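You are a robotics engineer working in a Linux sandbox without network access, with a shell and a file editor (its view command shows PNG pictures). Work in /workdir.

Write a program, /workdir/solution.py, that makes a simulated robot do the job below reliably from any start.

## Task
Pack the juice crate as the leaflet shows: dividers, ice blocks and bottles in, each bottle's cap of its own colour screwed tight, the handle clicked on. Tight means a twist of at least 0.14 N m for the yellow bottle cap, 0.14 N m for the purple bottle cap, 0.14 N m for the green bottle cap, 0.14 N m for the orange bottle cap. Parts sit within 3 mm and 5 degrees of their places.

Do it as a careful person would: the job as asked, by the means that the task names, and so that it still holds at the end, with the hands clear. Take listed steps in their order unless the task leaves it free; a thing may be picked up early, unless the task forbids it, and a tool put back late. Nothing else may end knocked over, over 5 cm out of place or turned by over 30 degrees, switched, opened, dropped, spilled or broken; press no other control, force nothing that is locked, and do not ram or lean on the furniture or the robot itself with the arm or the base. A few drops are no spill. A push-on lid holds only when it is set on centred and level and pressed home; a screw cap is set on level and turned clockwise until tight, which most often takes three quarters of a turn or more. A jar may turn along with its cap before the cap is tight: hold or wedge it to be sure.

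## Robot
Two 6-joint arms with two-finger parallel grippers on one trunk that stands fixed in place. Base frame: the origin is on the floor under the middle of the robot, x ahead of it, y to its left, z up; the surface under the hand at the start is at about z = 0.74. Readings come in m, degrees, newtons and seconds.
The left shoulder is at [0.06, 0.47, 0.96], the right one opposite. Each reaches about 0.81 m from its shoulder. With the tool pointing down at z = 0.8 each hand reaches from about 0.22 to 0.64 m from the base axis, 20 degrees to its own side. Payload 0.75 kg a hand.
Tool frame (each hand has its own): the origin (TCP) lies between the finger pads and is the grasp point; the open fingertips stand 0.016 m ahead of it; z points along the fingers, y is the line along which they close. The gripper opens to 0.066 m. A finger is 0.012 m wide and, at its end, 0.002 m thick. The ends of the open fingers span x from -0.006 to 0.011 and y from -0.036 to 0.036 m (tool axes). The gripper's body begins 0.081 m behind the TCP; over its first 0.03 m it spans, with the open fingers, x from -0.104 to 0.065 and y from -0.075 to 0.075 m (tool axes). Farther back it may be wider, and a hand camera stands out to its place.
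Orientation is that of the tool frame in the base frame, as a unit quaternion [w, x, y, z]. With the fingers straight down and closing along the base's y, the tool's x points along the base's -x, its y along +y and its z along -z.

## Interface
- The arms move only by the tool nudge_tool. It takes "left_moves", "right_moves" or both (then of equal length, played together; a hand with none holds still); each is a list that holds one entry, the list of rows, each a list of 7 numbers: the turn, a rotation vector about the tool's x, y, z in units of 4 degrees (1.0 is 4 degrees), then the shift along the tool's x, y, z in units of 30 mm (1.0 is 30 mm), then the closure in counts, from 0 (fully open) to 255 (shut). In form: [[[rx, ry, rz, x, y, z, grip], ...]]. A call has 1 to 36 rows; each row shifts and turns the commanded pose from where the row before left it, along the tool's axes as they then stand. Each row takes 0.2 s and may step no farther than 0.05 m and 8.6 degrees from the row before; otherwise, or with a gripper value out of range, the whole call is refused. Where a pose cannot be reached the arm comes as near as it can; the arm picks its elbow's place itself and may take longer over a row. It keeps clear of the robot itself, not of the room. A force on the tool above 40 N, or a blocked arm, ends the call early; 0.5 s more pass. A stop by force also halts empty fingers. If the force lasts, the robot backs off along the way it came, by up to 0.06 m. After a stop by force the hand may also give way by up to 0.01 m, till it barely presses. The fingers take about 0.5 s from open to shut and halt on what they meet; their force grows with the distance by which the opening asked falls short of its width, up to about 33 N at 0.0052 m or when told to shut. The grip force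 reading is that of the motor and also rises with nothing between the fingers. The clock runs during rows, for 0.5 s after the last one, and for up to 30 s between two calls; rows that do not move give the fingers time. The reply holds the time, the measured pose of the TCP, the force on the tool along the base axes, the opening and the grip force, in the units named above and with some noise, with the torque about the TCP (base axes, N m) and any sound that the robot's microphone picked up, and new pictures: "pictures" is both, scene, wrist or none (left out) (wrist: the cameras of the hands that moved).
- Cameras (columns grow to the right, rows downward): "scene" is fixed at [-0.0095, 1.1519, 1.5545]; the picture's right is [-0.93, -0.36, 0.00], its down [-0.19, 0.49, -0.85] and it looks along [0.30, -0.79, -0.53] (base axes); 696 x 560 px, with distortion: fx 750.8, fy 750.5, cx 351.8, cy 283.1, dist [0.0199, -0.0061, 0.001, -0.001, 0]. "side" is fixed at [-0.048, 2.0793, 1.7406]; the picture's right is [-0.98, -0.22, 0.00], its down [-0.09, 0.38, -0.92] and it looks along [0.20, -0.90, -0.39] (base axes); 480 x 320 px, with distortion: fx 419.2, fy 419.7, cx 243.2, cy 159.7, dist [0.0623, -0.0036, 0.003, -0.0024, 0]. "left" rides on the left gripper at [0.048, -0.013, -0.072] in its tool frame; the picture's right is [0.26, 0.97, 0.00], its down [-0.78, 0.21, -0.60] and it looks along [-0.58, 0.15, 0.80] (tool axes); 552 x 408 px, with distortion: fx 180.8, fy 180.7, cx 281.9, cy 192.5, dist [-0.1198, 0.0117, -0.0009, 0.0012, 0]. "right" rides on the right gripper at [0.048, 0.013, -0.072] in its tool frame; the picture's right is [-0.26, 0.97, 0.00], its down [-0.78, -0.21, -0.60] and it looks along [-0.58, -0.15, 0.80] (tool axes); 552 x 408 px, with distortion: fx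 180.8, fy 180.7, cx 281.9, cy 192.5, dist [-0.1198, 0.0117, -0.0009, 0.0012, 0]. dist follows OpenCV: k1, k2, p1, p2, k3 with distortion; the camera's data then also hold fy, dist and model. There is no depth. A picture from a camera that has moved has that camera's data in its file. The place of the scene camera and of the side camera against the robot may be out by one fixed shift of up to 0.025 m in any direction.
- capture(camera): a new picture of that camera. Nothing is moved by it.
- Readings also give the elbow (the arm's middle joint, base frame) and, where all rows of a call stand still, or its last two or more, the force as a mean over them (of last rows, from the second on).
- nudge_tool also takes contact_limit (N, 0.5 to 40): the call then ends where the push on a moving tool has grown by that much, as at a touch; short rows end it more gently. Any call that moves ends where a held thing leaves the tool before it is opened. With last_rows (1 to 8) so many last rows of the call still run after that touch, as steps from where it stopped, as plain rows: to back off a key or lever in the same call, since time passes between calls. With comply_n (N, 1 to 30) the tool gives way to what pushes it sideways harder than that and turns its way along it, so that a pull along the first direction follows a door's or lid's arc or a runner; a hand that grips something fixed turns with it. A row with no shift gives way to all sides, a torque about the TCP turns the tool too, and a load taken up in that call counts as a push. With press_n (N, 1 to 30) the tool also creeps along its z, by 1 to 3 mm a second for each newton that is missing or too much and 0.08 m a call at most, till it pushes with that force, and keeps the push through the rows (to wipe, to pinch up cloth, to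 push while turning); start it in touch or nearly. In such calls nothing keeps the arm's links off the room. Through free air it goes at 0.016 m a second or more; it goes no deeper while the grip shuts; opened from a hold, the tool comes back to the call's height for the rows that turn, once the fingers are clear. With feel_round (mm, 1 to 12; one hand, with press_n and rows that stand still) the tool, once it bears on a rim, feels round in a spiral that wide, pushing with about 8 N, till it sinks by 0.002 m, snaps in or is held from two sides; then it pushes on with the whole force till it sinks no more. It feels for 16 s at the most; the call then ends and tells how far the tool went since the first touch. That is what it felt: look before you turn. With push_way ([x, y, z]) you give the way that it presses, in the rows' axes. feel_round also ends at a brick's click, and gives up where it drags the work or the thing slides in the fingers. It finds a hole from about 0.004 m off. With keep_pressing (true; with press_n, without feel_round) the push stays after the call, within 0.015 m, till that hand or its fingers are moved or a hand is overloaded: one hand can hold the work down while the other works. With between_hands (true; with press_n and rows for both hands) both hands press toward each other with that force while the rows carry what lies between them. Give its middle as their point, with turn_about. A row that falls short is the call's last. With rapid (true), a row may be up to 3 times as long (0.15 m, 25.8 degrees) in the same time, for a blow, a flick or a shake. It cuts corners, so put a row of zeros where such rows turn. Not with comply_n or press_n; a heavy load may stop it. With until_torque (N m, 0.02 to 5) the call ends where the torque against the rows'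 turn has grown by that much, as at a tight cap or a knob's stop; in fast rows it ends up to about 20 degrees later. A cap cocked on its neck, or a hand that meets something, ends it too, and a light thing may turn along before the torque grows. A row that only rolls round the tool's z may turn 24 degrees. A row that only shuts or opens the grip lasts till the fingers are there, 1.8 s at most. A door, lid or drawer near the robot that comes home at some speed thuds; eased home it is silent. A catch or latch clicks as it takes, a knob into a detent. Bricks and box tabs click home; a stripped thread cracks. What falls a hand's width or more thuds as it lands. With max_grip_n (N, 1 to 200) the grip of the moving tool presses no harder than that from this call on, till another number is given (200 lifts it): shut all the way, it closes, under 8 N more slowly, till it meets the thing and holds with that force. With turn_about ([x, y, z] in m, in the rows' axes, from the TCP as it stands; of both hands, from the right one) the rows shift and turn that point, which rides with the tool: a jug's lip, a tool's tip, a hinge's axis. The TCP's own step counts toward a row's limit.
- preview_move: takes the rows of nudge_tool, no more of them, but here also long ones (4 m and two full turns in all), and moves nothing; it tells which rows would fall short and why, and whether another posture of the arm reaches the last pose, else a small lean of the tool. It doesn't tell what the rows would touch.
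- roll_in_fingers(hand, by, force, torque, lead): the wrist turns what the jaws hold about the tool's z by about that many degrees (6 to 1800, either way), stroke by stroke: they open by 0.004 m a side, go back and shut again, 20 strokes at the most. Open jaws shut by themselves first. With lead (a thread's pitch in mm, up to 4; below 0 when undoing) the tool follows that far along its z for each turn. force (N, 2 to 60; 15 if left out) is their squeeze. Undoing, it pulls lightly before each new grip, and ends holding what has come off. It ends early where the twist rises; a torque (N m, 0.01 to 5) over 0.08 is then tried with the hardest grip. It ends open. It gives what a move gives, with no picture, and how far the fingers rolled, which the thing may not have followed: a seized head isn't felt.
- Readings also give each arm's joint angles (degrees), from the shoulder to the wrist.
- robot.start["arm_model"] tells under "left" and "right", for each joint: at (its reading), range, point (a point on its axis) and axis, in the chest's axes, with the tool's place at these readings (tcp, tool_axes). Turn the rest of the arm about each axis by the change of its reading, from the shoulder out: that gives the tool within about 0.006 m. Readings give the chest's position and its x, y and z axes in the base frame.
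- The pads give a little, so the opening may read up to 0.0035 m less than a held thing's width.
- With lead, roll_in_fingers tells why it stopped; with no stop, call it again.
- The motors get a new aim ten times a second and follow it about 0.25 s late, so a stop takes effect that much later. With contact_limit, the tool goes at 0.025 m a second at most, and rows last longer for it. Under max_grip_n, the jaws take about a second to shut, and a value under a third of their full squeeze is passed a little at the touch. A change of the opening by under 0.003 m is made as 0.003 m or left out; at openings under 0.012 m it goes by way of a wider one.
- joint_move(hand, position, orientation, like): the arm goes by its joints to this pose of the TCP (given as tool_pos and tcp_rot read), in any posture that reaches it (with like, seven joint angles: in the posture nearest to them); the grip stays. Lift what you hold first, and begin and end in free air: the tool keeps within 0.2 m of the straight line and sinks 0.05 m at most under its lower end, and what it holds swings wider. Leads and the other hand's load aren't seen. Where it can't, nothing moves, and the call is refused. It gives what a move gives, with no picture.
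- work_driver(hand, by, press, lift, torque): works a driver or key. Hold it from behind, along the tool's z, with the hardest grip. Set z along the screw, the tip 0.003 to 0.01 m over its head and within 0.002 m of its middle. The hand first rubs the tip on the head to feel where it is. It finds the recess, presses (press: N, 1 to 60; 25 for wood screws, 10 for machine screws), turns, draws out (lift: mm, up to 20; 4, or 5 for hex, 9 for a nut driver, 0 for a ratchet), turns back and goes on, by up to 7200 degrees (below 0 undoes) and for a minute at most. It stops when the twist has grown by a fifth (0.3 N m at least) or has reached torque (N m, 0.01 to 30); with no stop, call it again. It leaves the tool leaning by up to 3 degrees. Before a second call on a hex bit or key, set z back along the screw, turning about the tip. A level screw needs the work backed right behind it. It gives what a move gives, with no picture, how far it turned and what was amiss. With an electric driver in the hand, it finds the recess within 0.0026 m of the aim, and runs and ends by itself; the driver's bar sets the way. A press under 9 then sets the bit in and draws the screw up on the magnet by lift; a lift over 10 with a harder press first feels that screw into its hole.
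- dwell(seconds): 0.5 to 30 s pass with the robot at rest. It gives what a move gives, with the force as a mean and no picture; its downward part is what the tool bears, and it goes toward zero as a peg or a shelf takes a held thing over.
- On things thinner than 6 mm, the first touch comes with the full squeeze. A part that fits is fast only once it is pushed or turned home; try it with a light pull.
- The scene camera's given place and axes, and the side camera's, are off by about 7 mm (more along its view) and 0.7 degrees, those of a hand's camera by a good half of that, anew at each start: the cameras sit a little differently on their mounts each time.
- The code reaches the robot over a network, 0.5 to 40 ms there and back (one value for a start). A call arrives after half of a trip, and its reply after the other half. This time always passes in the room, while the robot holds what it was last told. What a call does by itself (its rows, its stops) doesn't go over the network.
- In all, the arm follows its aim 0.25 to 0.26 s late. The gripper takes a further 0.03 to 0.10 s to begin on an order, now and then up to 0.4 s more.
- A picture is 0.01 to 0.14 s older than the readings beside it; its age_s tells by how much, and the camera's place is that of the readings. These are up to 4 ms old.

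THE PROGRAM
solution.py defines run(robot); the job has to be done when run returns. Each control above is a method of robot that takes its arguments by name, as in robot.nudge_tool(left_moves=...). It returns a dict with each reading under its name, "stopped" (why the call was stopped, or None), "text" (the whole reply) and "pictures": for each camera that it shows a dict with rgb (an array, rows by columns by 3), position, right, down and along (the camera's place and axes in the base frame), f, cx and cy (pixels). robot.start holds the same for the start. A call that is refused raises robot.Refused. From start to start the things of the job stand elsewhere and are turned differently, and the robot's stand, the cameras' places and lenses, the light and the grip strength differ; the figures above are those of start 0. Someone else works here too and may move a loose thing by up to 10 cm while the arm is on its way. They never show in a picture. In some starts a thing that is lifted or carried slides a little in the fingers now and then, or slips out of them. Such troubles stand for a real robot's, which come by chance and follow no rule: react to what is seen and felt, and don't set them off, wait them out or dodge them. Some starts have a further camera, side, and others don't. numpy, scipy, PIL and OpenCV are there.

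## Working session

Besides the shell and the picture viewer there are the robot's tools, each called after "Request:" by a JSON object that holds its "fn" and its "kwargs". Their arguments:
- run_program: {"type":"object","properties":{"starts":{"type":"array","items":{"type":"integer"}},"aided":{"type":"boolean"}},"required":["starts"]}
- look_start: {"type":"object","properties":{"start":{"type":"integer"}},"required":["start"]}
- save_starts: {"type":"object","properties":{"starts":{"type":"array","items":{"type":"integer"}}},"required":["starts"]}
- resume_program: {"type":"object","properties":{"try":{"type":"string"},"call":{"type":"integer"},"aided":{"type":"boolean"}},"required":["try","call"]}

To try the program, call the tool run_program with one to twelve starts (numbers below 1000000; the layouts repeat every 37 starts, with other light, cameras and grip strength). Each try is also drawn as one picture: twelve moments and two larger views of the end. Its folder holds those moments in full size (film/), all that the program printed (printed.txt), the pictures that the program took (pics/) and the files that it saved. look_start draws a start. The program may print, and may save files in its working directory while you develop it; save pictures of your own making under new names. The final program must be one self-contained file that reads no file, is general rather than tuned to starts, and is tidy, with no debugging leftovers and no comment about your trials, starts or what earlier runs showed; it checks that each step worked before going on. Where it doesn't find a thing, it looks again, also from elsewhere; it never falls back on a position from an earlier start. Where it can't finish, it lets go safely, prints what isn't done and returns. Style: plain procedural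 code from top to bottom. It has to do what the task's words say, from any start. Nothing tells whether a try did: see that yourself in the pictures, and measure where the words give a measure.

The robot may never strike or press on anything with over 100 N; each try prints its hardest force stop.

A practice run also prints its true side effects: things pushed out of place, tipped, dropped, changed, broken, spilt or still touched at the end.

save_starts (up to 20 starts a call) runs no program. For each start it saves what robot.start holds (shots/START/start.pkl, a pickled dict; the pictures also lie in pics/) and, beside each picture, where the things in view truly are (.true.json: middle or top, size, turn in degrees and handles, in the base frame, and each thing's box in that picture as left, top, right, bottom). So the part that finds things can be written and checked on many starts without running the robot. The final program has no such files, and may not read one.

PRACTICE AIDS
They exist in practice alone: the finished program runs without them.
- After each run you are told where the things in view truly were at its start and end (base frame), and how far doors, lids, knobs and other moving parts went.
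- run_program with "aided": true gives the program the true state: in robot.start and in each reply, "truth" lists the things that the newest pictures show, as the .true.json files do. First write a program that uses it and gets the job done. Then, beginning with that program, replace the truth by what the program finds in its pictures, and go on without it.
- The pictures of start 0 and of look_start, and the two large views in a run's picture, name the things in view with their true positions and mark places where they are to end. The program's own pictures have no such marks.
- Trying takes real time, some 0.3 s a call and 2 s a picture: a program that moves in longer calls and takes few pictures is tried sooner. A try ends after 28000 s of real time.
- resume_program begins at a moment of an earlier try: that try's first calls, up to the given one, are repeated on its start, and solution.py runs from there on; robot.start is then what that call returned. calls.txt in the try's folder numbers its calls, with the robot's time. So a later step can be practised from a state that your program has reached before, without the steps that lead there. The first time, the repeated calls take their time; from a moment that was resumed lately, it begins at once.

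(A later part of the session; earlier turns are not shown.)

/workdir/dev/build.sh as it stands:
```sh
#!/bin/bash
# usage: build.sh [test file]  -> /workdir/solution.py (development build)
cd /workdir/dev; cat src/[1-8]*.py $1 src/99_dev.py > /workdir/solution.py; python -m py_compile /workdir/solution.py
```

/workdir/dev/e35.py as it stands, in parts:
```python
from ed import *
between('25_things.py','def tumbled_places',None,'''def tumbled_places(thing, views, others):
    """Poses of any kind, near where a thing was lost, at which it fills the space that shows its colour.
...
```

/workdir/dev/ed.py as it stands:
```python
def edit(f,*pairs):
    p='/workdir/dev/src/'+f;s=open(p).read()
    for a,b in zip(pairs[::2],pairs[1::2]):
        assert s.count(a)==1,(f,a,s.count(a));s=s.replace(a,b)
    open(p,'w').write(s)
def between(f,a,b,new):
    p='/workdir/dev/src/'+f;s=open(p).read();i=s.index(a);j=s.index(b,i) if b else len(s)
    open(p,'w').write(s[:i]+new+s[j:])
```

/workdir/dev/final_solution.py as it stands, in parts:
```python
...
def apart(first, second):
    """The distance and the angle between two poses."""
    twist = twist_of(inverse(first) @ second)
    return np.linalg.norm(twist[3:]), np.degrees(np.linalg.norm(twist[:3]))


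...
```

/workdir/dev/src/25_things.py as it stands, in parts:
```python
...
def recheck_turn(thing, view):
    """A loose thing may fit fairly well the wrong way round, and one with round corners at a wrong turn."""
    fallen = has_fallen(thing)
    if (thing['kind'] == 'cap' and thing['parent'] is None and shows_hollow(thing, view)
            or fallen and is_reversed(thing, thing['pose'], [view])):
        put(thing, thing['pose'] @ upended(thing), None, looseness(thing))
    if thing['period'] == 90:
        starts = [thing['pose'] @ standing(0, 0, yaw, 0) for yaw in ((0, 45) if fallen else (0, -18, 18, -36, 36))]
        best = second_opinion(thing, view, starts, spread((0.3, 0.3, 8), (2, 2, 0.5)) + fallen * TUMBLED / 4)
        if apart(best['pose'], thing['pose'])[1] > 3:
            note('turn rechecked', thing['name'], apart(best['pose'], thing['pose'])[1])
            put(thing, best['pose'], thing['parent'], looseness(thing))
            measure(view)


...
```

Request:
{"fn": "run_program", "kwargs": {"starts": [1,5,6,7], "aided": true}}

```text
start 1: the program ran to its end; ended at 372 s after 129 calls; force stops 0; side effects: none; picture: runs/034_start1/film.png
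truly, at the start (base frame, m): juice crate middle [0.471, -0.054, 0.78], turned 80.0 degrees; short divider middle [0.49, 0.342, 0.775], turned -118.0 degrees; short divider middle [0.527, 0.322, 0.775], turned -118.0 degrees; long divider middle [0.565, 0.303, 0.775], turned -118.0 degrees; ice block middle [0.662, 0.275, 0.792], turned -68.0 degrees; ice block middle [0.582, 0.181, 0.792], turned 78.0 degrees; lemon juice bottle middle [0.414, -0.345, 0.8], turned 166.0 degrees; beetroot juice bottle middle [0.592, -0.388, 0.8], turned 6.0 degrees; apple juice bottle middle [0.663, -0.292, 0.8], turned -60.0 degrees; carrot juice bottle middle [0.492, -0.288, 0.8], turned -170.0 degrees; yellow bottle cap middle [0.622, -0.137, 0.748], turned -162.0 degrees; purple bottle cap middle [0.336, -0.007, 0.748], turned 178.0 degrees; green bottle cap middle [0.347, 0.181, 0.748], turned -169.0 degrees; orange bottle cap middle [0.292, -0.158, 0.748], turned 30.0 degrees; carrying handle middle [0.566, 0.457, 0.804], turned 12.0 degrees; divider rack middle [0.527, 0.322, 0.751], turned -118.0 degrees
truly, at the end (base frame, m): juice crate middle [0.471, -0.054, 0.78], turned 80.0 degrees; short divider middle [0.491, 0.342, 0.775], turned -118.0 degrees; short divider middle [0.527, 0.322, 0.775], turned -118.0 degrees; long divider middle [0.565, 0.303, 0.775], turned -118.0 degrees; ice block middle [0.662, 0.275, 0.792], turned -68.0 degrees; ice block middle [0.365, 0.355, 0.792], turned -152.0 degrees; lemon juice bottle middle [0.368, -0.316, 0.8], turned -158.0 degrees; beetroot juice bottle middle [0.592, -0.388, 0.8], turned 6.0 degrees; apple juice bottle middle [0.663, -0.292, 0.8], turned -60.0 degrees; carrot juice bottle middle [0.492, -0.288, 0.8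], turned -170.0 degrees; yellow bottle cap middle [0.622, -0.137, 0.748], turned -162.0 degrees; purple bottle cap middle [0.336, -0.007, 0.748], turned 178.0 degrees; green bottle cap middle [0.347, 0.181, 0.748], turned -169.0 degrees; orange bottle cap middle [0.292, -0.158, 0.748], turned 30.0 degrees; carrying handle middle [0.397, 0.444, 0.804], turned 16.0 degrees; divider rack middle [0.527, 0.322, 0.751], turned -118.0 degrees
calls 131 wall 393

start 5: the program ran to its end; ended at 371 s after 130 calls; force stops 0; side effects: none; picture: runs/034_start5/film.png
truly, at the start (base frame, m): juice crate middle [0.57, -0.009, 0.78], turned 104.0 degrees; short divider middle [0.485, 0.259, 0.775], turned -107.0 degrees; short divider middle [0.525, 0.247, 0.775], turned -107.0 degrees; long divider middle [0.566, 0.235, 0.775], turned -107.0 degrees; ice block middle [0.408, -0.015, 0.792], turned -155.0 degrees; ice block middle [0.334, 0.329, 0.792], turned 116.0 degrees; lemon juice bottle middle [0.408, -0.434, 0.8], turned 130.0 degrees; beetroot juice bottle middle [0.359, -0.303, 0.8], turned 65.0 degrees; apple juice bottle middle [0.503, -0.349, 0.8], turned 6.0 degrees; carrot juice bottle middle [0.55, -0.18, 0.8], turned 102.0 degrees; yellow bottle cap middle [0.278, 0.062, 0.748], turned -97.0 degrees; purple bottle cap middle [0.424, -0.221, 0.748], turned -23.0 degrees; green bottle cap middle [0.358, -0.166, 0.748], turned 80.0 degrees; orange bottle cap middle [0.414, 0.124, 0.748], turned -138.0 degrees; carrying handle middle [0.57, 0.459, 0.804], turned -34.0 degrees; divider rack middle [0.525, 0.247, 0.751], turned -107.0 degrees
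truly, at the end (base frame, m): juice crate middle [0.57, -0.009, 0.78], turned 104.0 degrees; short divider middle [0.485, 0.259, 0.775], turned -107.0 degrees; short divider middle [0.525, 0.247, 0.775], turned -107.0 degrees; long divider middle [0.566, 0.235, 0.775], turned -107.0 degrees; ice block middle [0.356, 0.203, 0.792], turned 69.0 degrees; ice block middle [0.334, 0.329, 0.792], turned 116.0 degrees; lemon juice bottle middle [0.404, -0.423, 0.8], turned 103.0 degrees; beetroot juice bottle middle [0.359, -0.303, 0.8], turned 65.0 degrees; apple juice bottle middle [0.503, -0.349, 0.8], turned 6.0 degrees; carrot juice bottle middle [0.55, -0.18, 0.8], turned 102.0 degrees; yellow bottle cap middle [0.278, 0.062, 0.748], turned -97.0 degrees; purple bottle cap middle [0.424, -0.221, 0.748], turned -23.0 degrees; green bottle cap middle [0.358, -0.166, 0.748], turned 80.0 degrees; orange bottle cap middle [0.532, 0.122, 0.748], turned -119.0 degrees; carrying handle middle [0.431, 0.465, 0.804], turned -180.0 degrees; divider rack middle [0.525, 0.247, 0.751], turned -107.0 degrees
calls 132 wall 391

start 6: the program ran to its end; ended at 383 s after 133 calls; force stops 0; side effects: none; picture: runs/034_start6/film.png
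truly, at the start (base frame, m): juice crate middle [0.441, 0.035, 0.78], turned 87.0 degrees; short divider middle [0.6, 0.275, 0.775], turned -113.0 degrees; short divider middle [0.638, 0.258, 0.775], turned -113.0 degrees; long divider middle [0.677, 0.241, 0.775], turned -113.0 degrees; ice block middle [0.304, 0.27, 0.792], turned 118.0 degrees; ice block middle [0.303, 0.048, 0.792], turned -60.0 degrees; lemon juice bottle middle [0.438, -0.288, 0.8], turned -73.0 degrees; beetroot juice bottle middle [0.559, -0.146, 0.8], turned -24.0 degrees; apple juice bottle middle [0.52, -0.486, 0.8], turned -176.0 degrees; carrot juice bottle middle [0.406, -0.182, 0.8], turned 101.0 degrees; yellow bottle cap middle [0.44, 0.201, 0.748], turned 63.0 degrees; purple bottle cap middle [0.306, -0.334, 0.748], turned -149.0 degrees; green bottle cap middle [0.303, -0.179, 0.748], turned -72.0 degrees; orange bottle cap middle [0.59, -0.292, 0.748], turned 13.0 degrees; carrying handle middle [0.528, 0.46, 0.804], turned 25.0 degrees; divider rack middle [0.638, 0.258, 0.751], turned -113.0 degrees
truly, at the end (base frame, m): juice crate middle [0.441, 0.035, 0.78], turned 87.0 degrees; short divider middle [0.6, 0.275, 0.775], turned -113.0 degrees; short divider middle [0.638, 0.258, 0.775], turned -113.0 degrees; long divider middle [0.677, 0.241, 0.775], turned -113.0 degrees; ice block middle [0.301, 0.277, 0.792], turned 124.0 degrees; ice block middle [0.512, 0.349, 0.792], turned 29.0 degrees; lemon juice bottle middle [0.428, -0.382, 0.8], turned 180.0 degrees; beetroot juice bottle middle [0.559, -0.146, 0.8], turned -24.0 degrees; apple juice bottle middle [0.52, -0.486, 0.8], turned -176.0 degrees; carrot juice bottle middle [0.456, -0.154, 0.8], turned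 97.0 degrees; yellow bottle cap middle [0.325, 0.182, 0.748], turned 47.0 degrees; purple bottle cap middle [0.306, -0.334, 0.748], turned -149.0 degrees; green bottle cap middle [0.303, -0.179, 0.748], turned -72.0 degrees; orange bottle cap middle [0.59, -0.292, 0.748], turned 13.0 degrees; carrying handle middle [0.452, 0.439, 0.804], turned -162.0 degrees
calls 135 wall 411

start 7: the program ran to its end; ended at 335 s after 113 calls; force stops 0; side effects: none; picture: runs/034_start7/film.png
truly, at the start (base frame, m): juice crate middle [0.487, 0.041, 0.78], turned -91.0 degrees; short divider middle [0.426, 0.262, 0.775], turned -64.0 degrees; short divider middle [0.463, 0.28, 0.775], turned -64.0 degrees; long divider middle [0.501, 0.298, 0.775], turned -64.0 degrees; ice block middle [0.339, 0.019, 0.792], turned 85.0 degrees; ice block middle [0.363, 0.153, 0.792], turned -129.0 degrees; lemon juice bottle middle [0.475, -0.256, 0.8], turned -149.0 degrees; beetroot juice bottle middle [0.732, -0.301, 0.8], turned 120.0 degrees; apple juice bottle middle [0.584, -0.348, 0.8], turned 174.0 degrees; carrot juice bottle middle [0.634, -0.162, 0.8], turned 140.0 degrees; yellow bottle cap middle [0.302, 0.229, 0.748], turned 86.0 degrees; purple bottle cap middle [0.597, 0.113, 0.748], turned 60.0 degrees; green bottle cap middle [0.359, -0.137, 0.748], turned -77.0 degrees; orange bottle cap middle [0.308, -0.06, 0.748], turned -27.0 degrees; carrying handle middle [0.554, 0.474, 0.804], turned 8.0 degrees; divider rack middle [0.463, 0.28, 0.751], turned -64.0 degrees
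truly, at the end (base frame, m): juice crate middle [0.487, 0.041, 0.78], turned -91.0 degrees; short divider middle [0.426, 0.262, 0.775], turned -64.0 degrees; short divider middle [0.466, 0.276, 0.775], turned -64.0 degrees; long divider middle [0.499, 0.297, 0.775], turned -64.0 degrees; ice block middle [0.365, -0.295, 0.792], turned -156.0 degrees; ice block middle [0.363, 0.153, 0.792], turned -129.0 degrees; lemon juice bottle middle [0.483, -0.282, 0.8], turned 86.0 degrees; beetroot juice bottle middle [0.732, -0.301, 0.8], turned 120.0 degrees; apple juice bottle middle [0.584, -0.348, 0.8], turned 174.0 degrees; carrot juice bottle middle [0.634, -0.162, 0.8], turned 140.0 degrees; yellow bottle cap middle [0.302, 0.229, 0.748], turned 86.0 degrees; purple bottle cap middle [0.597, 0.113, 0.748], turned 60.0 degrees; green bottle cap middle [0.359, -0.137, 0.748], turned -77.0 degrees; orange bottle cap middle [0.308, -0.06, 0.748], turned -27.0 degrees; carrying handle middle [0.464, 0.434, 0.783], turned -102.0 degrees; divider rack middle [0.464, 0.28, 0.751], turned -64.0 degrees
calls 115 wall 359
```

```bash
cd /workdir/runs; for k in 1 5 6 7; do echo == $k; grep -E "STOOD|TROUBLE|was \[|rechecked|TOPPLED|gone|SLIP" 034_start$k/notes.txt | cut -c1-130 ; done
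```

```text
== 1
25 74s TOPPLED first ice block
38 122s found first ice block [360.7 315.3 763.4] None 1.14 90 was [363.6 335.7]
49 152s STOOD first ice block 0.93 0
62 180s TOPPLED yellow bottle
75 231s found yellow bottle [370.7 -335.1 763.9] None 1.16 90 was [373.0 -332.0]
87 263s STOOD yellow bottle 0.744 1.71e-06
101 292s TOPPLED handle
114 337s found handle [453.8 495.1 792.2] None 0.821 92.3 was [406.9 441.9]
126 366s STOOD handle 0.923 8.54e-07
== 5
25 73s TOPPLED first ice block
26 77s gone [('orange cap', '0.00 0.00 21')]
26 77s found orange cap [537.3 122.3 740.0] None 0.806 0 was [419.6 125.5]
38 121s found first ice block [365.7 208.1 763.4] None 1.16 90 was [359.5 216.0]
50 152s STOOD first ice block 0.539 0
63 179s TOPPLED yellow bottle
76 224s found yellow bottle [416.1 -435.8 763.9] None 1.13 90 was [405.3 -423.3]
87 256s STOOD yellow bottle 0.884 1.71e-06
101 284s TOPPLED handle
114 331s found handle [512.5 444.1 751.9] None 1.07 90 was [512.0 444.3]
127 364s STOOD handle 0.566 0
== 6
22 70s TOPPLED first ice block
24 78s gone [('yellow cap', '0.00 0.00 31')]
25 80s found yellow cap [325.2 179.5 740.0] None 1.01 0 was [439.7 202.8]
35 116s found first ice block [476.8 286.7 763.4] None 1.16 90 was [478.6 309.2]
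37 127s turn rechecked first ice block 24.4
37 127s TROUBLE the first ice block is not where it was
39 132s turn rechecked first ice block 6.05
39 132s TROUBLE the first ice block is not where it was
41 137s turn rechecked first ice block 3.14
51 159s STOOD first ice block 0.825 1.48e-06
64 186s TOPPLED yellow bottle
77 230s found yellow bottle [443.9 -422.9 763.9] None 1.07 90 was [436.7 -306.2]
79 241s turn rechecked yellow bottle 7.78
79 241s TROUBLE the yellow bottle is not where it was
91 264s STOOD yellow bottle 0.775 0
105 296s TOPPLED handle
107 307s gone [('orange bottle', '0.00 0.13 44')]
109 314s found orange bottle [454.8 -143.0 740.0] None 0.995 8.54e-07 was [407.1 -183.0]
118 347s found handle [463.4 517.9 751.9] None 1.05 90 was [496.8 456.6]
130 377s STOOD handle 0.694 8.54e-07
== 7
25 72s TOPPLED first ice block
39 119s found first ice block [373.7 -235.1 763.4] None 1.17 90 was [360.4 -242.8]
53 152s STOOD first ice block 0.936 0
64 175s TOPPLED yellow bottle
76 216s found yellow bottle [496.0 -269.4 763.9] None 1.13 90 was [494.9 -257.1]
87 245s STOOD yellow bottle 0.846 0
98 271s TOPPLED handle
111 319s found handle [409.9 455.8 778.5] None 0.997 92.3 was [435.8 458.1]
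111 319s TROUBLE there is no way to set the handle aside
111 319s TROUBLE there is no way to set the handle aside
111 319s TROUBLE there is no way to set the handle aside
111 319s TROUBLE there is no way to set the handle aside
111 319s TROUBLE there is no way to set the handle aside
```

```bash
cd /workdir/dev; python - <<'E'
from ed import *
edit('25_things.py','''        if apart(best['pose'], thing['pose'])[1] > 3:
''','''        if apart(best['pose'], thing['pose'])[1] > 3 and not (fallen and best['sharpness'] < thing['sharpness'] + 0.1):
''')
E
python final.py; ./build.sh; cat t26.py
```

```text
unused top ['run'] lines 2342
undefined set()
from lib import *
# true end offsets from the last truth of aided runs
for d in sorted(glob.glob('/workdir/runs/%s*'%sys.argv[1])):
    L=pickle.load(open(d+'/log.pkl','rb'))
    T=[r['truth'] for _,_,r,_ in L if r.get('truth') and sum('juice' in x['name'] and 'leaflet' not in x['name'] for x in r['truth'])>=5][-1]
    c=[x for x in T if x['name']=='juice crate'][0];C=standing(*c['centre'][:2],c['yaw']);out=[]
    for x in T:
        n=x['name']
        if 'leaflet' in n or not ('ice' in n or 'divider' in n) or 'rack' in n or 'crate' in n: continue
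        p=apply(inverse(C),x['centre']);s=np.array([(0,0),(.0285,0),(-.0285,0),(0,.0285),(0,-.0285)]+list(CELLS.values()))
        out.append('%s %.1f/%.0f'%(n[:3],np.linalg.norm(s-p[:2],axis=1).min()*1e3,abs(wrap(x['yaw']-c['yaw'],90))))
    print(d[-7:],' '.join(out))
print(T[0])
```

Request:
{"fn": "run_program", "kwargs": {"starts": [86,87,88,89,90,91,92,93,94,95,96,97], "aided": true}}

```text
start 86: the program ran to its end; ended at 1315 s after 542 calls; force stops 0; side effects: none; picture: runs/035_start86/film.png
truly, at the start (base frame, m): juice crate middle [0.477, 0.037, 0.78], turned 89.0 degrees; short divider middle [0.526, 0.312, 0.775], turned -98.0 degrees; short divider middle [0.567, 0.306, 0.775], turned -98.0 degrees; long divider middle [0.609, 0.301, 0.775], turned -98.0 degrees; ice block middle [0.403, 0.309, 0.792], turned 117.0 degrees; ice block middle [0.307, 0.36, 0.792], turned 168.0 degrees; lemon juice bottle middle [0.535, -0.225, 0.8], turned 92.0 degrees; beetroot juice bottle middle [0.357, -0.175, 0.8], turned 93.0 degrees; apple juice bottle middle [0.719, -0.284, 0.8], turned 125.0 degrees; carrot juice bottle middle [0.443, -0.411, 0.8], turned -78.0 degrees; yellow bottle cap middle [0.3, 0.187, 0.748], turned -88.0 degrees; purple bottle cap middle [0.587, 0.044, 0.748], turned -100.0 degrees; green bottle cap middle [0.432, 0.231, 0.748], turned -4.0 degrees; orange bottle cap middle [0.349, 0.025, 0.748], turned -113.0 degrees; carrying handle middle [0.495, 0.43, 0.804], turned -2.0 degrees
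truly, at the end (base frame, m): juice crate middle [0.349, 0.007, 0.78], turned 77.0 degrees; short divider middle [0.355, 0.035, 0.777], turned -13.0 degrees; short divider middle [0.343, -0.02, 0.777], turned 167.0 degrees; long divider middle [0.348, 0.008, 0.777], turned -103.0 degrees; ice block middle [0.321, 0.012, 0.8], turned 77.0 degrees; ice block middle [0.378, 0.001, 0.8], turned -102.0 degrees; lemon juice bottle middle [0.333, 0.068, 0.808], turned 77.0 degrees; beetroot juice bottle middle [0.307, -0.042, 0.808], turned 165.0 degrees; apple juice bottle middle [0.389, 0.057, 0.808], turned 170.0 degrees; carrot juice bottle middle [0.365, -0.054, 0.808], turned -14.0 degrees; yellow bottle cap middle [0.333, 0.068, 0.863], turned 145.0 degrees; purple bottle cap middle [0.307, -0.042, 0.863], turned -139.0 degrees; green bottle cap middle [0.389, 0.057, 0.863], turned -11.0 degrees; orange bottle cap middle [0.365, -0.054, 0.863], turned 62.0 degrees; carrying handle middle [0.349, 0.007, 0.87], turned -103.0 degrees; divider rack middle [0.564, 0.308, 0.751], turned -98.0 degrees
calls 544 wall 1476

start 87: the program ran to its end; ended at 1474 s after 597 calls; force stops 0; side effects: none; picture: runs/035_start87/film.png
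truly, at the start (base frame, m): juice crate middle [0.551, -0.198, 0.78], turned -1.0 degrees; short divider middle [0.553, 0.18, 0.775], turned -102.0 degrees; short divider middle [0.594, 0.171, 0.775], turned -102.0 degrees; long divider middle [0.635, 0.162, 0.775], turned -102.0 degrees; ice block middle [0.426, -0.038, 0.792], turned -31.0 degrees; ice block middle [0.375, 0.082, 0.792], turned 32.0 degrees; lemon juice bottle middle [0.431, -0.398, 0.8], turned -129.0 degrees; beetroot juice bottle middle [0.36, -0.286, 0.8], turned 119.0 degrees; apple juice bottle middle [0.7, -0.344, 0.8], turned -147.0 degrees; carrot juice bottle middle [0.531, -0.443, 0.8], turned 7.0 degrees; yellow bottle cap middle [0.556, 0.033, 0.748], turned 11.0 degrees; purple bottle cap middle [0.383, -0.128, 0.748], turned 17.0 degrees; green bottle cap middle [0.326, -0.004, 0.748], turned 66.0 degrees; orange bottle cap middle [0.359, -0.387, 0.748], turned -89.0 degrees; carrying handle middle [0.507, 0.357, 0.804], turned 32.0 degrees; divider rack middle [0.594, 0.171, 0.751], turned -102.0 degrees
truly, at the end (base frame, m): juice crate middle [0.343, 0.006, 0.78], turned -105.0 degrees; short divider middle [0.35, 0.033, 0.777], turned -14.0 degrees; short divider middle [0.336, -0.021, 0.777], turned -15.0 degrees; long divider middle [0.342, 0.006, 0.777], turned -105.0 degrees; ice block middle [0.315, 0.013, 0.8], turned 76.0 degrees; ice block middle [0.371, -0.001, 0.8], turned 76.0 degrees; lemon juice bottle middle [0.33, 0.067, 0.808], turned -15.0 degrees; beetroot juice bottle middle [0.3, -0.043, 0.808], turned -17.0 degrees; apple juice bottle middle [0.385, 0.054, 0.808], turned -104.0 degrees; carrot juice bottle middle [0.356, -0.056, 0.808], turned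 74.0 degrees; yellow bottle cap middle [0.33, 0.067, 0.863], turned 59.0 degrees; purple bottle cap middle [0.3, -0.043, 0.863], turned -53.0 degrees; green bottle cap middle [0.385, 0.054, 0.863], turned 154.0 degrees; orange bottle cap middle [0.356, -0.056, 0.863], turned 51.0 degrees; carrying handle middle [0.343, 0.006, 0.87], turned 75.0 degrees
calls 599 wall 1668

start 88: the program ran to its end; ended at 1430 s after 584 calls; force stops 0; side effects: none; picture: runs/035_start88/film.png
truly, at the start (base frame, m): juice crate middle [0.566, 0.004, 0.78], turned -71.0 degrees; short divider middle [0.56, 0.269, 0.775], turned -84.0 degrees; short divider middle [0.602, 0.274, 0.775], turned -84.0 degrees; long divider middle [0.643, 0.278, 0.775], turned -84.0 degrees; ice block middle [0.371, 0.261, 0.792], turned -79.0 degrees; ice block middle [0.382, 0.15, 0.792], turned -4.0 degrees; lemon juice bottle middle [0.677, -0.34, 0.8], turned -118.0 degrees; beetroot juice bottle middle [0.607, -0.174, 0.8], turned -70.0 degrees; apple juice bottle middle [0.504, -0.368, 0.8], turned 88.0 degrees; carrot juice bottle middle [0.373, -0.4, 0.8], turned -20.0 degrees; yellow bottle cap middle [0.288, 0.144, 0.748], turned 125.0 degrees; purple bottle cap middle [0.343, 0.022, 0.748], turned -144.0 degrees; green bottle cap middle [0.27, -0.092, 0.748], turned 155.0 degrees; orange bottle cap middle [0.42, -0.097, 0.748], turned -160.0 degrees; carrying handle middle [0.495, 0.469, 0.804], turned 5.0 degrees
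truly, at the end (base frame, m): juice crate middle [0.354, -0.007, 0.78], turned -91.0 degrees; short divider middle [0.355, 0.021, 0.777], turned -1.0 degrees; short divider middle [0.353, -0.035, 0.777], turned -1.0 degrees; long divider middle [0.354, -0.007, 0.777], turned -91.0 degrees; ice block middle [0.325, -0.007, 0.8], turned 179.0 degrees; ice block middle [0.383, -0.008, 0.8], turned -1.0 degrees; lemon juice bottle middle [0.326, 0.049, 0.808], turned -92.0 degrees; beetroot juice bottle middle [0.325, -0.063, 0.808], turned -94.0 degrees; apple juice bottle middle [0.385, 0.048, 0.808], turned 177.0 degrees; carrot juice bottle middle [0.381, -0.064, 0.808], turned -3.0 degrees; yellow bottle cap middle [0.326, 0.049, 0.863], turned -170.0 degrees; purple bottle cap middle [0.325, -0.063, 0.863], turned -54.0 degrees; green bottle cap middle [0.385, 0.048, 0.863], turned -107.0 degrees; orange bottle cap middle [0.381, -0.064, 0.863], turned 56.0 degrees; carrying handle middle [0.354, -0.007, 0.87], turned -92.0 degrees; divider rack middle [0.597, 0.273, 0.751], turned -84.0 degrees
calls 586 wall 1609

start 89: the program ran to its end; ended at 1436 s after 555 calls; force stops 0; side effects: none; picture: runs/035_start89/film.png
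truly, at the start (base frame, m): juice crate middle [0.41, -0.062, 0.78], turned -101.0 degrees; short divider middle [0.518, 0.18, 0.775], turned -86.0 degrees; short divider middle [0.56, 0.184, 0.775], turned -86.0 degrees; long divider middle [0.602, 0.187, 0.775], turned -86.0 degrees; ice block middle [0.565, -0.023, 0.792], turned -146.0 degrees; ice block middle [0.302, 0.234, 0.792], turned 70.0 degrees; lemon juice bottle middle [0.529, -0.261, 0.8], turned 24.0 degrees; beetroot juice bottle middle [0.361, -0.304, 0.8], turned -68.0 degrees; apple juice bottle middle [0.467, -0.596, 0.8], turned 175.0 degrees; carrot juice bottle middle [0.552, -0.127, 0.8], turned 4.0 degrees; yellow bottle cap middle [0.285, -0.425, 0.748], turned -3.0 degrees; purple bottle cap middle [0.515, -0.37, 0.748], turned -91.0 degrees; green bottle cap middle [0.251, 0.021, 0.748], turned 37.0 degrees; orange bottle cap middle [0.24, -0.278, 0.748], turned -131.0 degrees; carrying handle middle [0.437, 0.351, 0.804], turned 18.0 degrees; divider rack middle [0.56, 0.184, 0.751], turned -86.0 degrees
truly, at the end (base frame, m): juice crate middle [0.347, 0.005, 0.78], turned -123.0 degrees; short divider middle [0.362, 0.028, 0.777], turned -33.0 degrees; short divider middle [0.332, -0.019, 0.777], turned -33.0 degrees; long divider middle [0.348, 0.004, 0.777], turned -123.0 degrees; ice block middle [0.371, -0.011, 0.8], turned 148.0 degrees; ice block middle [0.324, 0.019, 0.8], turned 147.0 degrees; lemon juice bottle middle [0.34, -0.057, 0.808], turned 57.0 degrees; beetroot juice bottle middle [0.402, 0.036, 0.808], turned -125.0 degrees; apple juice bottle middle [0.292, -0.028, 0.808], turned -124.0 degrees; carrot juice bottle middle [0.355, 0.067, 0.808], turned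 -31.0 degrees; yellow bottle cap middle [0.34, -0.057, 0.863], turned 60.0 degrees; purple bottle cap middle [0.402, 0.036, 0.863], turned 26.0 degrees; green bottle cap middle [0.292, -0.028, 0.863], turned 7.0 degrees; orange bottle cap middle [0.355, 0.067, 0.863], turned 82.0 degrees; carrying handle middle [0.347, 0.005, 0.87], turned -123.0 degrees; divider rack middle [0.557, 0.184, 0.751], turned -86.0 degrees
calls 557 wall 1525

start 90: the program ran to its end; ended at 1439 s after 560 calls; force stops 0; side effects: none; picture: runs/035_start90/film.png
truly, at the start (base frame, m): juice crate middle [0.564, -0.091, 0.78], turned -89.0 degrees; short divider middle [0.456, 0.183, 0.775], turned -57.0 degrees; short divider middle [0.491, 0.206, 0.775], turned -57.0 degrees; long divider middle [0.526, 0.229, 0.775], turned -57.0 degrees; ice block middle [0.428, -0.065, 0.792], turned 48.0 degrees; ice block middle [0.344, 0.045, 0.792], turned -15.0 degrees; lemon juice bottle middle [0.469, -0.478, 0.8], turned 96.0 degrees; beetroot juice bottle middle [0.681, -0.062, 0.8], turned 123.0 degrees; apple juice bottle middle [0.673, -0.297, 0.8], turned -63.0 degrees; carrot juice bottle middle [0.484, -0.336, 0.8], turned -41.0 degrees; yellow bottle cap middle [0.379, -0.442, 0.748], turned 72.0 degrees; purple bottle cap middle [0.597, -0.289, 0.748], turned 152.0 degrees; green bottle cap middle [0.46, 0.079, 0.748], turned 175.0 degrees; orange bottle cap middle [0.362, -0.167, 0.748], turned -111.0 degrees; carrying handle middle [0.484, 0.371, 0.804], turned 19.0 degrees; divider rack middle [0.491, 0.206, 0.751], turned -57.0 degrees
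truly, at the end (base frame, m): juice crate middle [0.378, 0.009, 0.78], turned -99.0 degrees; short divider middle [0.383, 0.037, 0.777], turned -9.0 degrees; short divider middle [0.374, -0.019, 0.777], turned -9.0 degrees; long divider middle [0.379, 0.009, 0.777], turned -99.0 degrees; ice block middle [0.35, 0.014, 0.8], turned 170.0 degrees; ice block middle [0.406, 0.004, 0.8], turned -99.0 degrees; lemon juice bottle middle [0.398, -0.051, 0.808], turned 170.0 degrees; beetroot juice bottle middle [0.416, 0.062, 0.808], turned 171.0 degrees; apple juice bottle middle [0.342, -0.042, 0.808], turned -8.0 degrees; carrot juice bottle middle [0.36, 0.069, 0.808], turned -8.0 degrees; yellow bottle cap middle [0.398, -0.051, 0.863], turned 7.0 degrees; purple bottle cap middle [0.416, 0.062, 0.863], turned 98.0 degrees; green bottle cap middle [0.342, -0.042, 0.863], turned 94.0 degrees; orange bottle cap middle [0.36, 0.069, 0.863], turned -176.0 degrees; carrying handle middle [0.378, 0.009, 0.87], turned -99.0 degrees; divider rack middle [0.49, 0.205, 0.751], turned -57.0 degrees
calls 562 wall 1615

start 91: the program ran to its end; ended at 1319 s after 525 calls; force stops 0; side effects: none; picture: runs/035_start91/film.png
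truly, at the start (base frame, m): juice crate middle [0.456, -0.032, 0.78], turned 75.0 degrees; short divider middle [0.392, 0.224, 0.775], turned -109.0 degrees; short divider middle [0.431, 0.21, 0.775], turned -109.0 degrees; long divider middle [0.471, 0.196, 0.775], turned -109.0 degrees; ice block middle [0.285, 0.215, 0.792], turned -88.0 degrees; ice block middle [0.309, 0.296, 0.792], turned -72.0 degrees; lemon juice bottle middle [0.377, -0.286, 0.8], turned 62.0 degrees; beetroot juice bottle middle [0.528, -0.459, 0.8], turned 168.0 degrees; apple juice bottle middle [0.289, -0.52, 0.8], turned 145.0 degrees; carrot juice bottle middle [0.476, -0.322, 0.8], turned -165.0 degrees; yellow bottle cap middle [0.3, -0.077, 0.748], turned 23.0 degrees; purple bottle cap middle [0.294, -0.315, 0.748], turned 4.0 degrees; green bottle cap middle [0.29, -0.215, 0.748], turned 39.0 degrees; orange bottle cap middle [0.463, -0.231, 0.748], turned -96.0 degrees; carrying handle middle [0.371, 0.418, 0.804], turned 30.0 degrees; divider rack middle [0.431, 0.21, 0.751], turned -109.0 degrees
truly, at the end (base frame, m): juice crate middle [0.336, 0.003, 0.78], turned 72.0 degrees; short divider middle [0.344, 0.029, 0.777], turned -18.0 degrees; short divider middle [0.327, -0.024, 0.777], turned -18.0 degrees; long divider middle [0.336, 0.002, 0.777], turned 72.0 degrees; ice block middle [0.365, -0.005, 0.8], turned -18.0 degrees; ice block middle [0.31, 0.012, 0.8], turned -18.0 degrees; lemon juice bottle middle [0.346, -0.06, 0.808], turned 73.0 degrees; beetroot juice bottle middle [0.382, 0.048, 0.808], turned 161.0 degrees; apple juice bottle middle [0.29, -0.041, 0.808], turned -18.0 degrees; carrot juice bottle middle [0.326, 0.066, 0.808], turned -110.0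 degrees; yellow bottle cap middle [0.346, -0.06, 0.863], turned 41.0 degrees; purple bottle cap middle [0.382, 0.048, 0.863], turned -44.0 degrees; green bottle cap middle [0.29, -0.041, 0.863], turned -64.0 degrees; orange bottle cap middle [0.326, 0.066, 0.863], turned -143.0 degrees; carrying handle middle [0.336, 0.003, 0.87], turned -108.0 degrees; divider rack middle [0.429, 0.211, 0.751], turned -110.0 degrees
calls 527 wall 1462

start 92: the program ran to its end; ended at 1341 s after 526 calls; force stops 0; side effects: none; picture: runs/035_start92/film.png
truly, at the start (base frame, m): juice crate middle [0.525, 0.029, 0.78], turned -156.0 degrees; short divider middle [0.52, 0.304, 0.775], turned -113.0 degrees; short divider middle [0.559, 0.287, 0.775], turned -113.0 degrees; long divider middle [0.598, 0.271, 0.775], turned -113.0 degrees; ice block middle [0.337, 0.021, 0.792], turned 32.0 degrees; ice block middle [0.353, 0.306, 0.792], turned -43.0 degrees; lemon juice bottle middle [0.445, -0.146, 0.8], turned 123.0 degrees; beetroot juice bottle middle [0.693, -0.213, 0.8], turned 157.0 degrees; apple juice bottle middle [0.6, -0.233, 0.8], turned -5.0 degrees; carrot juice bottle middle [0.316, -0.089, 0.8], turned 82.0 degrees; yellow bottle cap middle [0.356, -0.304, 0.748], turned -23.0 degrees; purple bottle cap middle [0.352, -0.212, 0.748], turned 124.0 degrees; green bottle cap middle [0.396, 0.234, 0.748], turned 179.0 degrees; orange bottle cap middle [0.388, -0.462, 0.748], turned 125.0 degrees; carrying handle middle [0.499, 0.415, 0.804], turned -7.0 degrees; divider rack middle [0.559, 0.287, 0.751], turned -113.0 degrees
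truly, at the end (base frame, m): juice crate middle [0.357, 0.011, 0.78], turned -115.0 degrees; short divider middle [0.369, 0.036, 0.777], turned 155.0 degrees; short divider middle [0.346, -0.014, 0.777], turned 155.0 degrees; long divider middle [0.358, 0.011, 0.777], turned 65.0 degrees; ice block middle [0.384, -0.001, 0.8], turned 65.0 degrees; ice block middle [0.332, 0.022, 0.8], turned 66.0 degrees; lemon juice bottle middle [0.36, -0.053, 0.808], turned 65.0 degrees; beetroot juice bottle middle [0.408, 0.051, 0.808], turned 154.0 degrees; apple juice bottle middle [0.306, -0.027, 0.808], turned -25.0 degrees; carrot juice bottle middle [0.356, 0.076, 0.808], turned 154.0 degrees; yellow bottle cap middle [0.36, -0.053, 0.863], turned -102.0 degrees; purple bottle cap middle [0.408, 0.051, 0.863], turned 71.0 degrees; green bottle cap middle [0.306, -0.027, 0.863], turned -140.0 degrees; orange bottle cap middle [0.356, 0.076, 0.863], turned 104.0 degrees; carrying handle middle [0.357, 0.011, 0.87], turned -115.0 degrees; divider rack middle [0.557, 0.288, 0.751], turned -113.0 degrees
calls 528 wall 1449

start 93: the program ran to its end; ended at 1328 s after 531 calls; force stops 0; side effects: none; picture: runs/035_start93/film.png
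truly, at the start (base frame, m): juice crate middle [0.497, 0.021, 0.78], turned -95.0 degrees; short divider middle [0.453, 0.291, 0.775], turned -85.0 degrees; short divider middle [0.495, 0.295, 0.775], turned -85.0 degrees; long divider middle [0.537, 0.298, 0.775], turned -85.0 degrees; ice block middle [0.335, 0.248, 0.792], turned 40.0 degrees; ice block middle [0.363, 0.134, 0.792], turned 43.0 degrees; lemon juice bottle middle [0.537, -0.247, 0.8], turned 16.0 degrees; beetroot juice bottle middle [0.483, -0.163, 0.8], turned 51.0 degrees; apple juice bottle middle [0.556, -0.37, 0.8], turned -93.0 degrees; carrot juice bottle middle [0.396, -0.302, 0.8], turned 53.0 degrees; yellow bottle cap middle [0.58, -0.155, 0.748], turned 171.0 degrees; purple bottle cap middle [0.652, -0.059, 0.748], turned -93.0 degrees; green bottle cap middle [0.36, -0.063, 0.748], turned 45.0 degrees; orange bottle cap middle [0.361, -0.202, 0.748], turned 100.0 degrees; carrying handle middle [0.554, 0.467, 0.804], turned 5.0 degrees; divider rack middle [0.495, 0.295, 0.751], turned -85.0 degrees
truly, at the end (base frame, m): juice crate middle [0.353, 0.008, 0.78], turned -111.0 degrees; short divider middle [0.363, 0.034, 0.777], turned -21.0 degrees; short divider middle [0.343, -0.018, 0.777], turned -21.0 degrees; long divider middle [0.354, 0.008, 0.777], turned -111.0 degrees; ice block middle [0.327, 0.018, 0.8], turned 159.0 degrees; ice block middle [0.38, -0.002, 0.8], turned 70.0 degrees; lemon juice bottle middle [0.361, -0.054, 0.808], turned 69.0 degrees; beetroot juice bottle middle [0.399, 0.05, 0.808], turned -21.0 degrees; apple juice bottle middle [0.306, -0.034, 0.808], turned -111.0 degrees; carrot juice bottle middle [0.347, 0.071, 0.808], turned 158.0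 degrees; yellow bottle cap middle [0.361, -0.054, 0.863], turned 154.0 degrees; purple bottle cap middle [0.399, 0.05, 0.863], turned 5.0 degrees; green bottle cap middle [0.306, -0.034, 0.863], turned 58.0 degrees; orange bottle cap middle [0.347, 0.071, 0.863], turned 26.0 degrees; carrying handle middle [0.353, 0.008, 0.87], turned -111.0 degrees; divider rack middle [0.494, 0.295, 0.751], turned -86.0 degrees
calls 533 wall 1464

start 94: the program ran to its end; ended at 1366 s after 553 calls; force stops 0; side effects: none; picture: runs/035_start94/film.png
truly, at the start (base frame, m): juice crate middle [0.508, -0.026, 0.78], turned -85.0 degrees; short divider middle [0.478, 0.242, 0.775], turned -90.0 degrees; short divider middle [0.52, 0.242, 0.775], turned -90.0 degrees; long divider middle [0.562, 0.242, 0.775], turned -90.0 degrees; ice block middle [0.372, -0.172, 0.792], turned -12.0 degrees; ice block middle [0.314, 0.26, 0.792], turned -20.0 degrees; lemon juice bottle middle [0.619, -0.238, 0.8], turned 55.0 degrees; beetroot juice bottle middle [0.676, -0.43, 0.8], turned -147.0 degrees; apple juice bottle middle [0.449, -0.377, 0.8], turned -70.0 degrees; carrot juice bottle middle [0.319, -0.339, 0.8], turned -76.0 degrees; yellow bottle cap middle [0.524, -0.212, 0.748], turned 72.0 degrees; purple bottle cap middle [0.448, -0.238, 0.748], turned 36.0 degrees; green bottle cap middle [0.367, 0.119, 0.748], turned 10.0 degrees; orange bottle cap middle [0.364, 0.026, 0.748], turned 73.0 degrees; carrying handle middle [0.448, 0.414, 0.804], turned 3.0 degrees; divider rack middle [0.52, 0.242, 0.751], turned -90.0 degrees
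truly, at the end (base frame, m): juice crate middle [0.342, 0.015, 0.78], turned -111.0 degrees; short divider middle [0.352, 0.041, 0.777], turned -21.0 degrees; short divider middle [0.332, -0.011, 0.777], turned -21.0 degrees; long divider middle [0.341, 0.016, 0.777], turned -111.0 degrees; ice block middle [0.315, 0.027, 0.8], turned -21.0 degrees; ice block middle [0.369, 0.005, 0.8], turned -21.0 degrees; lemon juice bottle middle [0.336, 0.078, 0.808], turned 70.0 degrees; beetroot juice bottle middle [0.295, -0.027, 0.808], turned -108.0 degrees; apple juice bottle middle [0.389, 0.057, 0.808], turned -111.0 degrees; carrot juice bottle middle [0.349, -0.049, 0.808], turned -21.0 degrees; yellow bottle cap middle [0.336, 0.078, 0.863], turned 114.0 degrees; purple bottle cap middle [0.295, -0.027, 0.863], turned 114.0 degrees; green bottle cap middle [0.389, 0.057, 0.863], turned -51.0 degrees; orange bottle cap middle [0.349, -0.049, 0.863], turned 144.0 degrees; carrying handle middle [0.342, 0.015, 0.87], turned -111.0 degrees; divider rack middle [0.519, 0.242, 0.751], turned -90.0 degrees
calls 555 wall 1572

start 95: the program ran to its end; ended at 1338 s after 508 calls; force stops 0; side effects: none; picture: runs/035_start95/film.png
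truly, at the start (base frame, m): juice crate middle [0.484, 0.039, 0.78], turned -114.0 degrees; short divider middle [0.567, 0.275, 0.775], turned -111.0 degrees; short divider middle [0.607, 0.26, 0.775], turned -111.0 degrees; long divider middle [0.646, 0.245, 0.775], turned -111.0 degrees; ice block middle [0.602, 0.499, 0.792], turned -64.0 degrees; ice block middle [0.385, 0.266, 0.792], turned -51.0 degrees; lemon juice bottle middle [0.477, -0.37, 0.8], turned -87.0 degrees; beetroot juice bottle middle [0.564, -0.25, 0.8], turned 169.0 degrees; apple juice bottle middle [0.643, -0.039, 0.8], turned 169.0 degrees; carrot juice bottle middle [0.58, -0.338, 0.8], turned 159.0 degrees; yellow bottle cap middle [0.363, -0.274, 0.748], turned -102.0 degrees; purple bottle cap middle [0.481, -0.145, 0.748], turned -24.0 degrees; green bottle cap middle [0.404, 0.362, 0.748], turned 171.0 degrees; orange bottle cap middle [0.337, -0.453, 0.748], turned -166.0 degrees; carrying handle middle [0.404, 0.421, 0.804], turned 1.0 degrees; divider rack middle [0.607, 0.26, 0.751], turned -111.0 degrees
truly, at the end (base frame, m): juice crate middle [0.348, 0.006, 0.78], turned -110.0 degrees; short divider middle [0.358, 0.032, 0.777], turned -20.0 degrees; short divider middle [0.339, -0.02, 0.777], turned 160.0 degrees; long divider middle [0.349, 0.006, 0.777], turned 70.0 degrees; ice block middle [0.376, -0.005, 0.8], turned -110.0 degrees; ice block middle [0.323, 0.016, 0.8], turned 70.0 degrees; lemon juice bottle middle [0.356, -0.056, 0.808], turned -21.0 degrees; beetroot juice bottle middle [0.395, 0.051, 0.808], turned 161.0 degrees; apple juice bottle middle [0.301, -0.036, 0.808], turned -110.0 degrees; carrot juice bottle middle [0.341, 0.068, 0.808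], turned 159.0 degrees; yellow bottle cap middle [0.356, -0.056, 0.863], turned -57.0 degrees; purple bottle cap middle [0.395, 0.051, 0.863], turned -102.0 degrees; green bottle cap middle [0.301, -0.036, 0.863], turned 8.0 degrees; orange bottle cap middle [0.341, 0.068, 0.863], turned -33.0 degrees; carrying handle middle [0.348, 0.006, 0.87], turned -110.0 degrees; divider rack middle [0.599, 0.261, 0.751], turned -111.0 degrees
calls 510 wall 1454

start 96: the program ran to its end; ended at 1435 s after 551 calls; force stops 0; side effects: none; picture: runs/035_start96/film.png
truly, at the start (base frame, m): juice crate middle [0.514, -0.019, 0.78], turned -161.0 degrees; short divider middle [0.552, 0.278, 0.775], turned -107.0 degrees; short divider middle [0.592, 0.265, 0.775], turned -107.0 degrees; long divider middle [0.633, 0.253, 0.775], turned -107.0 degrees; ice block middle [0.335, 0.184, 0.792], turned -100.0 degrees; ice block middle [0.336, 0.277, 0.792], turned 6.0 degrees; lemon juice bottle middle [0.492, -0.332, 0.8], turned 96.0 degrees; beetroot juice bottle middle [0.585, -0.278, 0.8], turned 31.0 degrees; apple juice bottle middle [0.408, -0.343, 0.8], turned -178.0 degrees; carrot juice bottle middle [0.608, -0.186, 0.8], turned 179.0 degrees; yellow bottle cap middle [0.4, -0.201, 0.748], turned 132.0 degrees; purple bottle cap middle [0.318, -0.387, 0.748], turned -36.0 degrees; green bottle cap middle [0.418, 0.266, 0.748], turned -47.0 degrees; orange bottle cap middle [0.282, -0.247, 0.748], turned -65.0 degrees; carrying handle middle [0.436, 0.472, 0.804], turned -7.0 degrees; divider rack middle [0.592, 0.265, 0.751], turned -107.0 degrees
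truly, at the end (base frame, m): juice crate middle [0.354, 0.013, 0.78], turned -116.0 degrees; short divider middle [0.367, 0.038, 0.777], turned 154.0 degrees; short divider middle [0.342, -0.012, 0.777], turned 154.0 degrees; long divider middle [0.354, 0.013, 0.777], turned -116.0 degrees; ice block middle [0.329, 0.025, 0.8], turned -26.0 degrees; ice block middle [0.381, -0.001, 0.8], turned -26.0 degrees; lemon juice bottle middle [0.355, -0.05, 0.808], turned 153.0 degrees; beetroot juice bottle middle [0.404, 0.053, 0.808], turned 65.0 degrees; apple juice bottle middle [0.302, -0.024, 0.808], turned -117.0 degrees; carrot juice bottle middle [0.352, 0.076, 0.808], turned -116.0 degrees; yellow bottle cap middle [0.355, -0.05, 0.863], turned -130.0 degrees; purple bottle cap middle [0.404, 0.053, 0.863], turned -90.0 degrees; green bottle cap middle [0.302, -0.024, 0.863], turned 171.0 degrees; orange bottle cap middle [0.352, 0.076, 0.863], turned -147.0 degrees; carrying handle middle [0.354, 0.013, 0.87], turned -117.0 degrees; divider rack middle [0.588, 0.267, 0.751], turned -106.0 degrees
calls 553 wall 1558

start 97: the program ran to its end; ended at 1372 s after 553 calls; force stops 0; side effects: none; picture: runs/035_start97/film.png
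truly, at the start (base frame, m): juice crate middle [0.502, 0.02, 0.78], turned -90.0 degrees; short divider middle [0.493, 0.251, 0.775], turned -95.0 degrees; short divider middle [0.535, 0.247, 0.775], turned -95.0 degrees; long divider middle [0.576, 0.243, 0.775], turned -95.0 degrees; ice block middle [0.348, 0.246, 0.792], turned -104.0 degrees; ice block middle [0.4, 0.35, 0.792], turned 22.0 degrees; lemon juice bottle middle [0.519, -0.19, 0.8], turned -112.0 degrees; beetroot juice bottle middle [0.615, -0.035, 0.8], turned 48.0 degrees; apple juice bottle middle [0.528, -0.338, 0.8], turned 23.0 degrees; carrot juice bottle middle [0.338, -0.449, 0.8], turned 17.0 degrees; yellow bottle cap middle [0.409, -0.233, 0.748], turned -62.0 degrees; purple bottle cap middle [0.319, 0.125, 0.748], turned -63.0 degrees; green bottle cap middle [0.312, 0.386, 0.748], turned 36.0 degrees; orange bottle cap middle [0.308, -0.082, 0.748], turned 113.0 degrees; carrying handle middle [0.592, 0.381, 0.804], turned 12.0 degrees
truly, at the end (base frame, m): juice crate middle [0.356, 0.007, 0.78], turned -95.0 degrees; short divider middle [0.358, 0.035, 0.777], turned -5.0 degrees; short divider middle [0.353, -0.021, 0.777], turned 175.0 degrees; long divider middle [0.355, 0.007, 0.777], turned -95.0 degrees; ice block middle [0.329, 0.01, 0.8], turned -95.0 degrees; ice block middle [0.386, 0.004, 0.8], turned -4.0 degrees; lemon juice bottle middle [0.332, 0.065, 0.808], turned -95.0 degrees; beetroot juice bottle middle [0.322, -0.048, 0.808], turned -8.0 degrees; apple juice bottle middle [0.389, 0.06, 0.808], turned -7.0 degrees; carrot juice bottle middle [0.379, -0.05, 0.808], turned -5.0 degrees; yellow bottle cap middle [0.332, 0.065, 0.863], turned -123.0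 degrees; purple bottle cap middle [0.322, -0.048, 0.863], turned -37.0 degrees; green bottle cap middle [0.389, 0.06, 0.863], turned 6.0 degrees; orange bottle cap middle [0.379, -0.05, 0.863], turned -96.0 degrees; carrying handle middle [0.356, 0.007, 0.87], turned -95.0 degrees; divider rack middle [0.531, 0.248, 0.751], turned -96.0 degrees
calls 555 wall 1503
```

```bash
cd /workdir/dev; python t26.py 035 | head -12; for d in ../runs/035*; do echo "== $(basename $d) $(grep -c lowered $d/notes.txt)"; grep -E "TROUBLE|SLIPPED|CAUGHT|HEMMED|rechecked" $d/notes.txt | cut -c1-100; done
```

```text
start86 sho 0.5/0 sho 0.9/0 lon 1.4/0 ice 1.4/0 ice 1.3/1 lem 1.4/0 bee 1.4/2 app 1.1/3 car 1.4/1
start87 sho 0.6/1 sho 0.6/0 lon 1.0/0 ice 0.6/1 ice 0.6/1 lem 1.5/0 bee 1.5/2 app 0.4/1 car 0.5/1
start88 sho 0.7/0 sho 0.7/0 lon 0.0/0 ice 0.7/0 ice 0.7/0 lem 1.6/1 bee 0.7/3 app 2.1/2 car 0.7/2
start89 sho 1.0/0 sho 0.5/0 lon 1.4/0 ice 0.5/1 ice 1.8/0 lem 1.3/0 bee 1.3/2 app 0.7/1 car 1.6/2
start90 sho 0.6/0 sho 0.5/0 lon 1.0/0 ice 0.6/1 ice 0.6/0 lem 1.1/1 bee 1.5/0 app 1.4/1 car 1.4/1
start91 sho 1.4/0 sho 0.2/0 lon 1.0/0 ice 2.1/0 ice 1.1/0 lem 0.5/1 bee 1.3/1 app 1.9/0 car 0.5/2
start92 sho 0.8/0 sho 1.3/0 lon 1.0/0 ice 1.2/0 ice 1.3/1 lem 1.3/0 bee 1.1/1 app 1.9/0 car 1.5/1
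start93 sho 0.6/0 sho 0.6/0 lon 1.0/0 ice 0.6/0 ice 0.4/1 lem 2.3/0 bee 1.4/0 app 1.0/0 car 0.5/1
start94 sho 0.6/0 sho 0.6/0 lon 1.4/0 ice 1.8/0 ice 0.4/0 lem 0.5/1 bee 1.0/3 app 1.0/0 car 1.0/0
start95 sho 0.8/0 sho 1.1/0 lon 1.0/0 ice 1.7/0 ice 1.8/0 lem 1.5/1 bee 1.4/1 app 2.0/0 car 1.3/1
start96 sho 0.8/0 sho 0.8/0 lon 0.0/0 ice 0.8/0 ice 2.0/0 lem 0.8/1 bee 1.4/1 app 2.2/1 car 1.6/0
start97 sho 0.6/0 sho 0.6/0 lon 1.0/0 ice 1.5/0 ice 1.7/1 lem 1.4/0 bee 0.9/3 app 1.3/2 car 2.3/0
== 035_start86 25
149 318s turn rechecked green bottle 10.7
149 318s TROUBLE the green bottle is not where it was
== 035_start87 18
295 638s TROUBLE the green cap is not where it was
297 643s TROUBLE the green cap is not where it was
== 035_start88 19
245 508s SLIPPED purple bottle [612.2 -173.3 889.6]
245 508s TROUBLE the purple bottle has slipped out
289 587s TROUBLE the green cap is not where it was
== 035_start89 22
105 241s TROUBLE the fingers do not come round the first ice block
286 664s TROUBLE the yellow cap is not where it was
516 1359s SLIPPED handle [446.5 297.3 911.3]
516 1359s TROUBLE the handle has slipped out
== 035_start90 19
199 428s TROUBLE the right arm was stopped on its way
221 478s TROUBLE the orange bottle is not where it was
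239 521s TROUBLE the green cap is not where it was
== 035_start91 23
== 035_start92 19
39 111s TROUBLE the crate is not where it was
165 366s TROUBLE the purple bottle is not where it was
167 374s turn rechecked purple bottle 4.25
== 035_start93 20
158 342s TROUBLE the yellow bottle is not where it was
== 035_start94 16
189 403s turn rechecked purple bottle 4.39
212 447s SLIPPED orange bottle [388.8 -202.8 907.6]
212 447s TROUBLE the orange bottle has slipped out
220 462s SLIPPED orange bottle [377.9 -245.1 896.0]
220 462s TROUBLE the orange bottle has slipped out
446 1091s TROUBLE the orange cap cannot be made out
== 035_start95 19
140 315s turn rechecked green bottle 7.21
172 382s TROUBLE the purple bottle is not where it was
191 423s turn rechecked orange bottle 3.34
== 035_start96 27
200 422s TROUBLE the orange bottle is not where it was
== 035_start97 21
204 406s turn rechecked yellow bottle 22.5
204 406s TROUBLE the yellow bottle is not where it was
```

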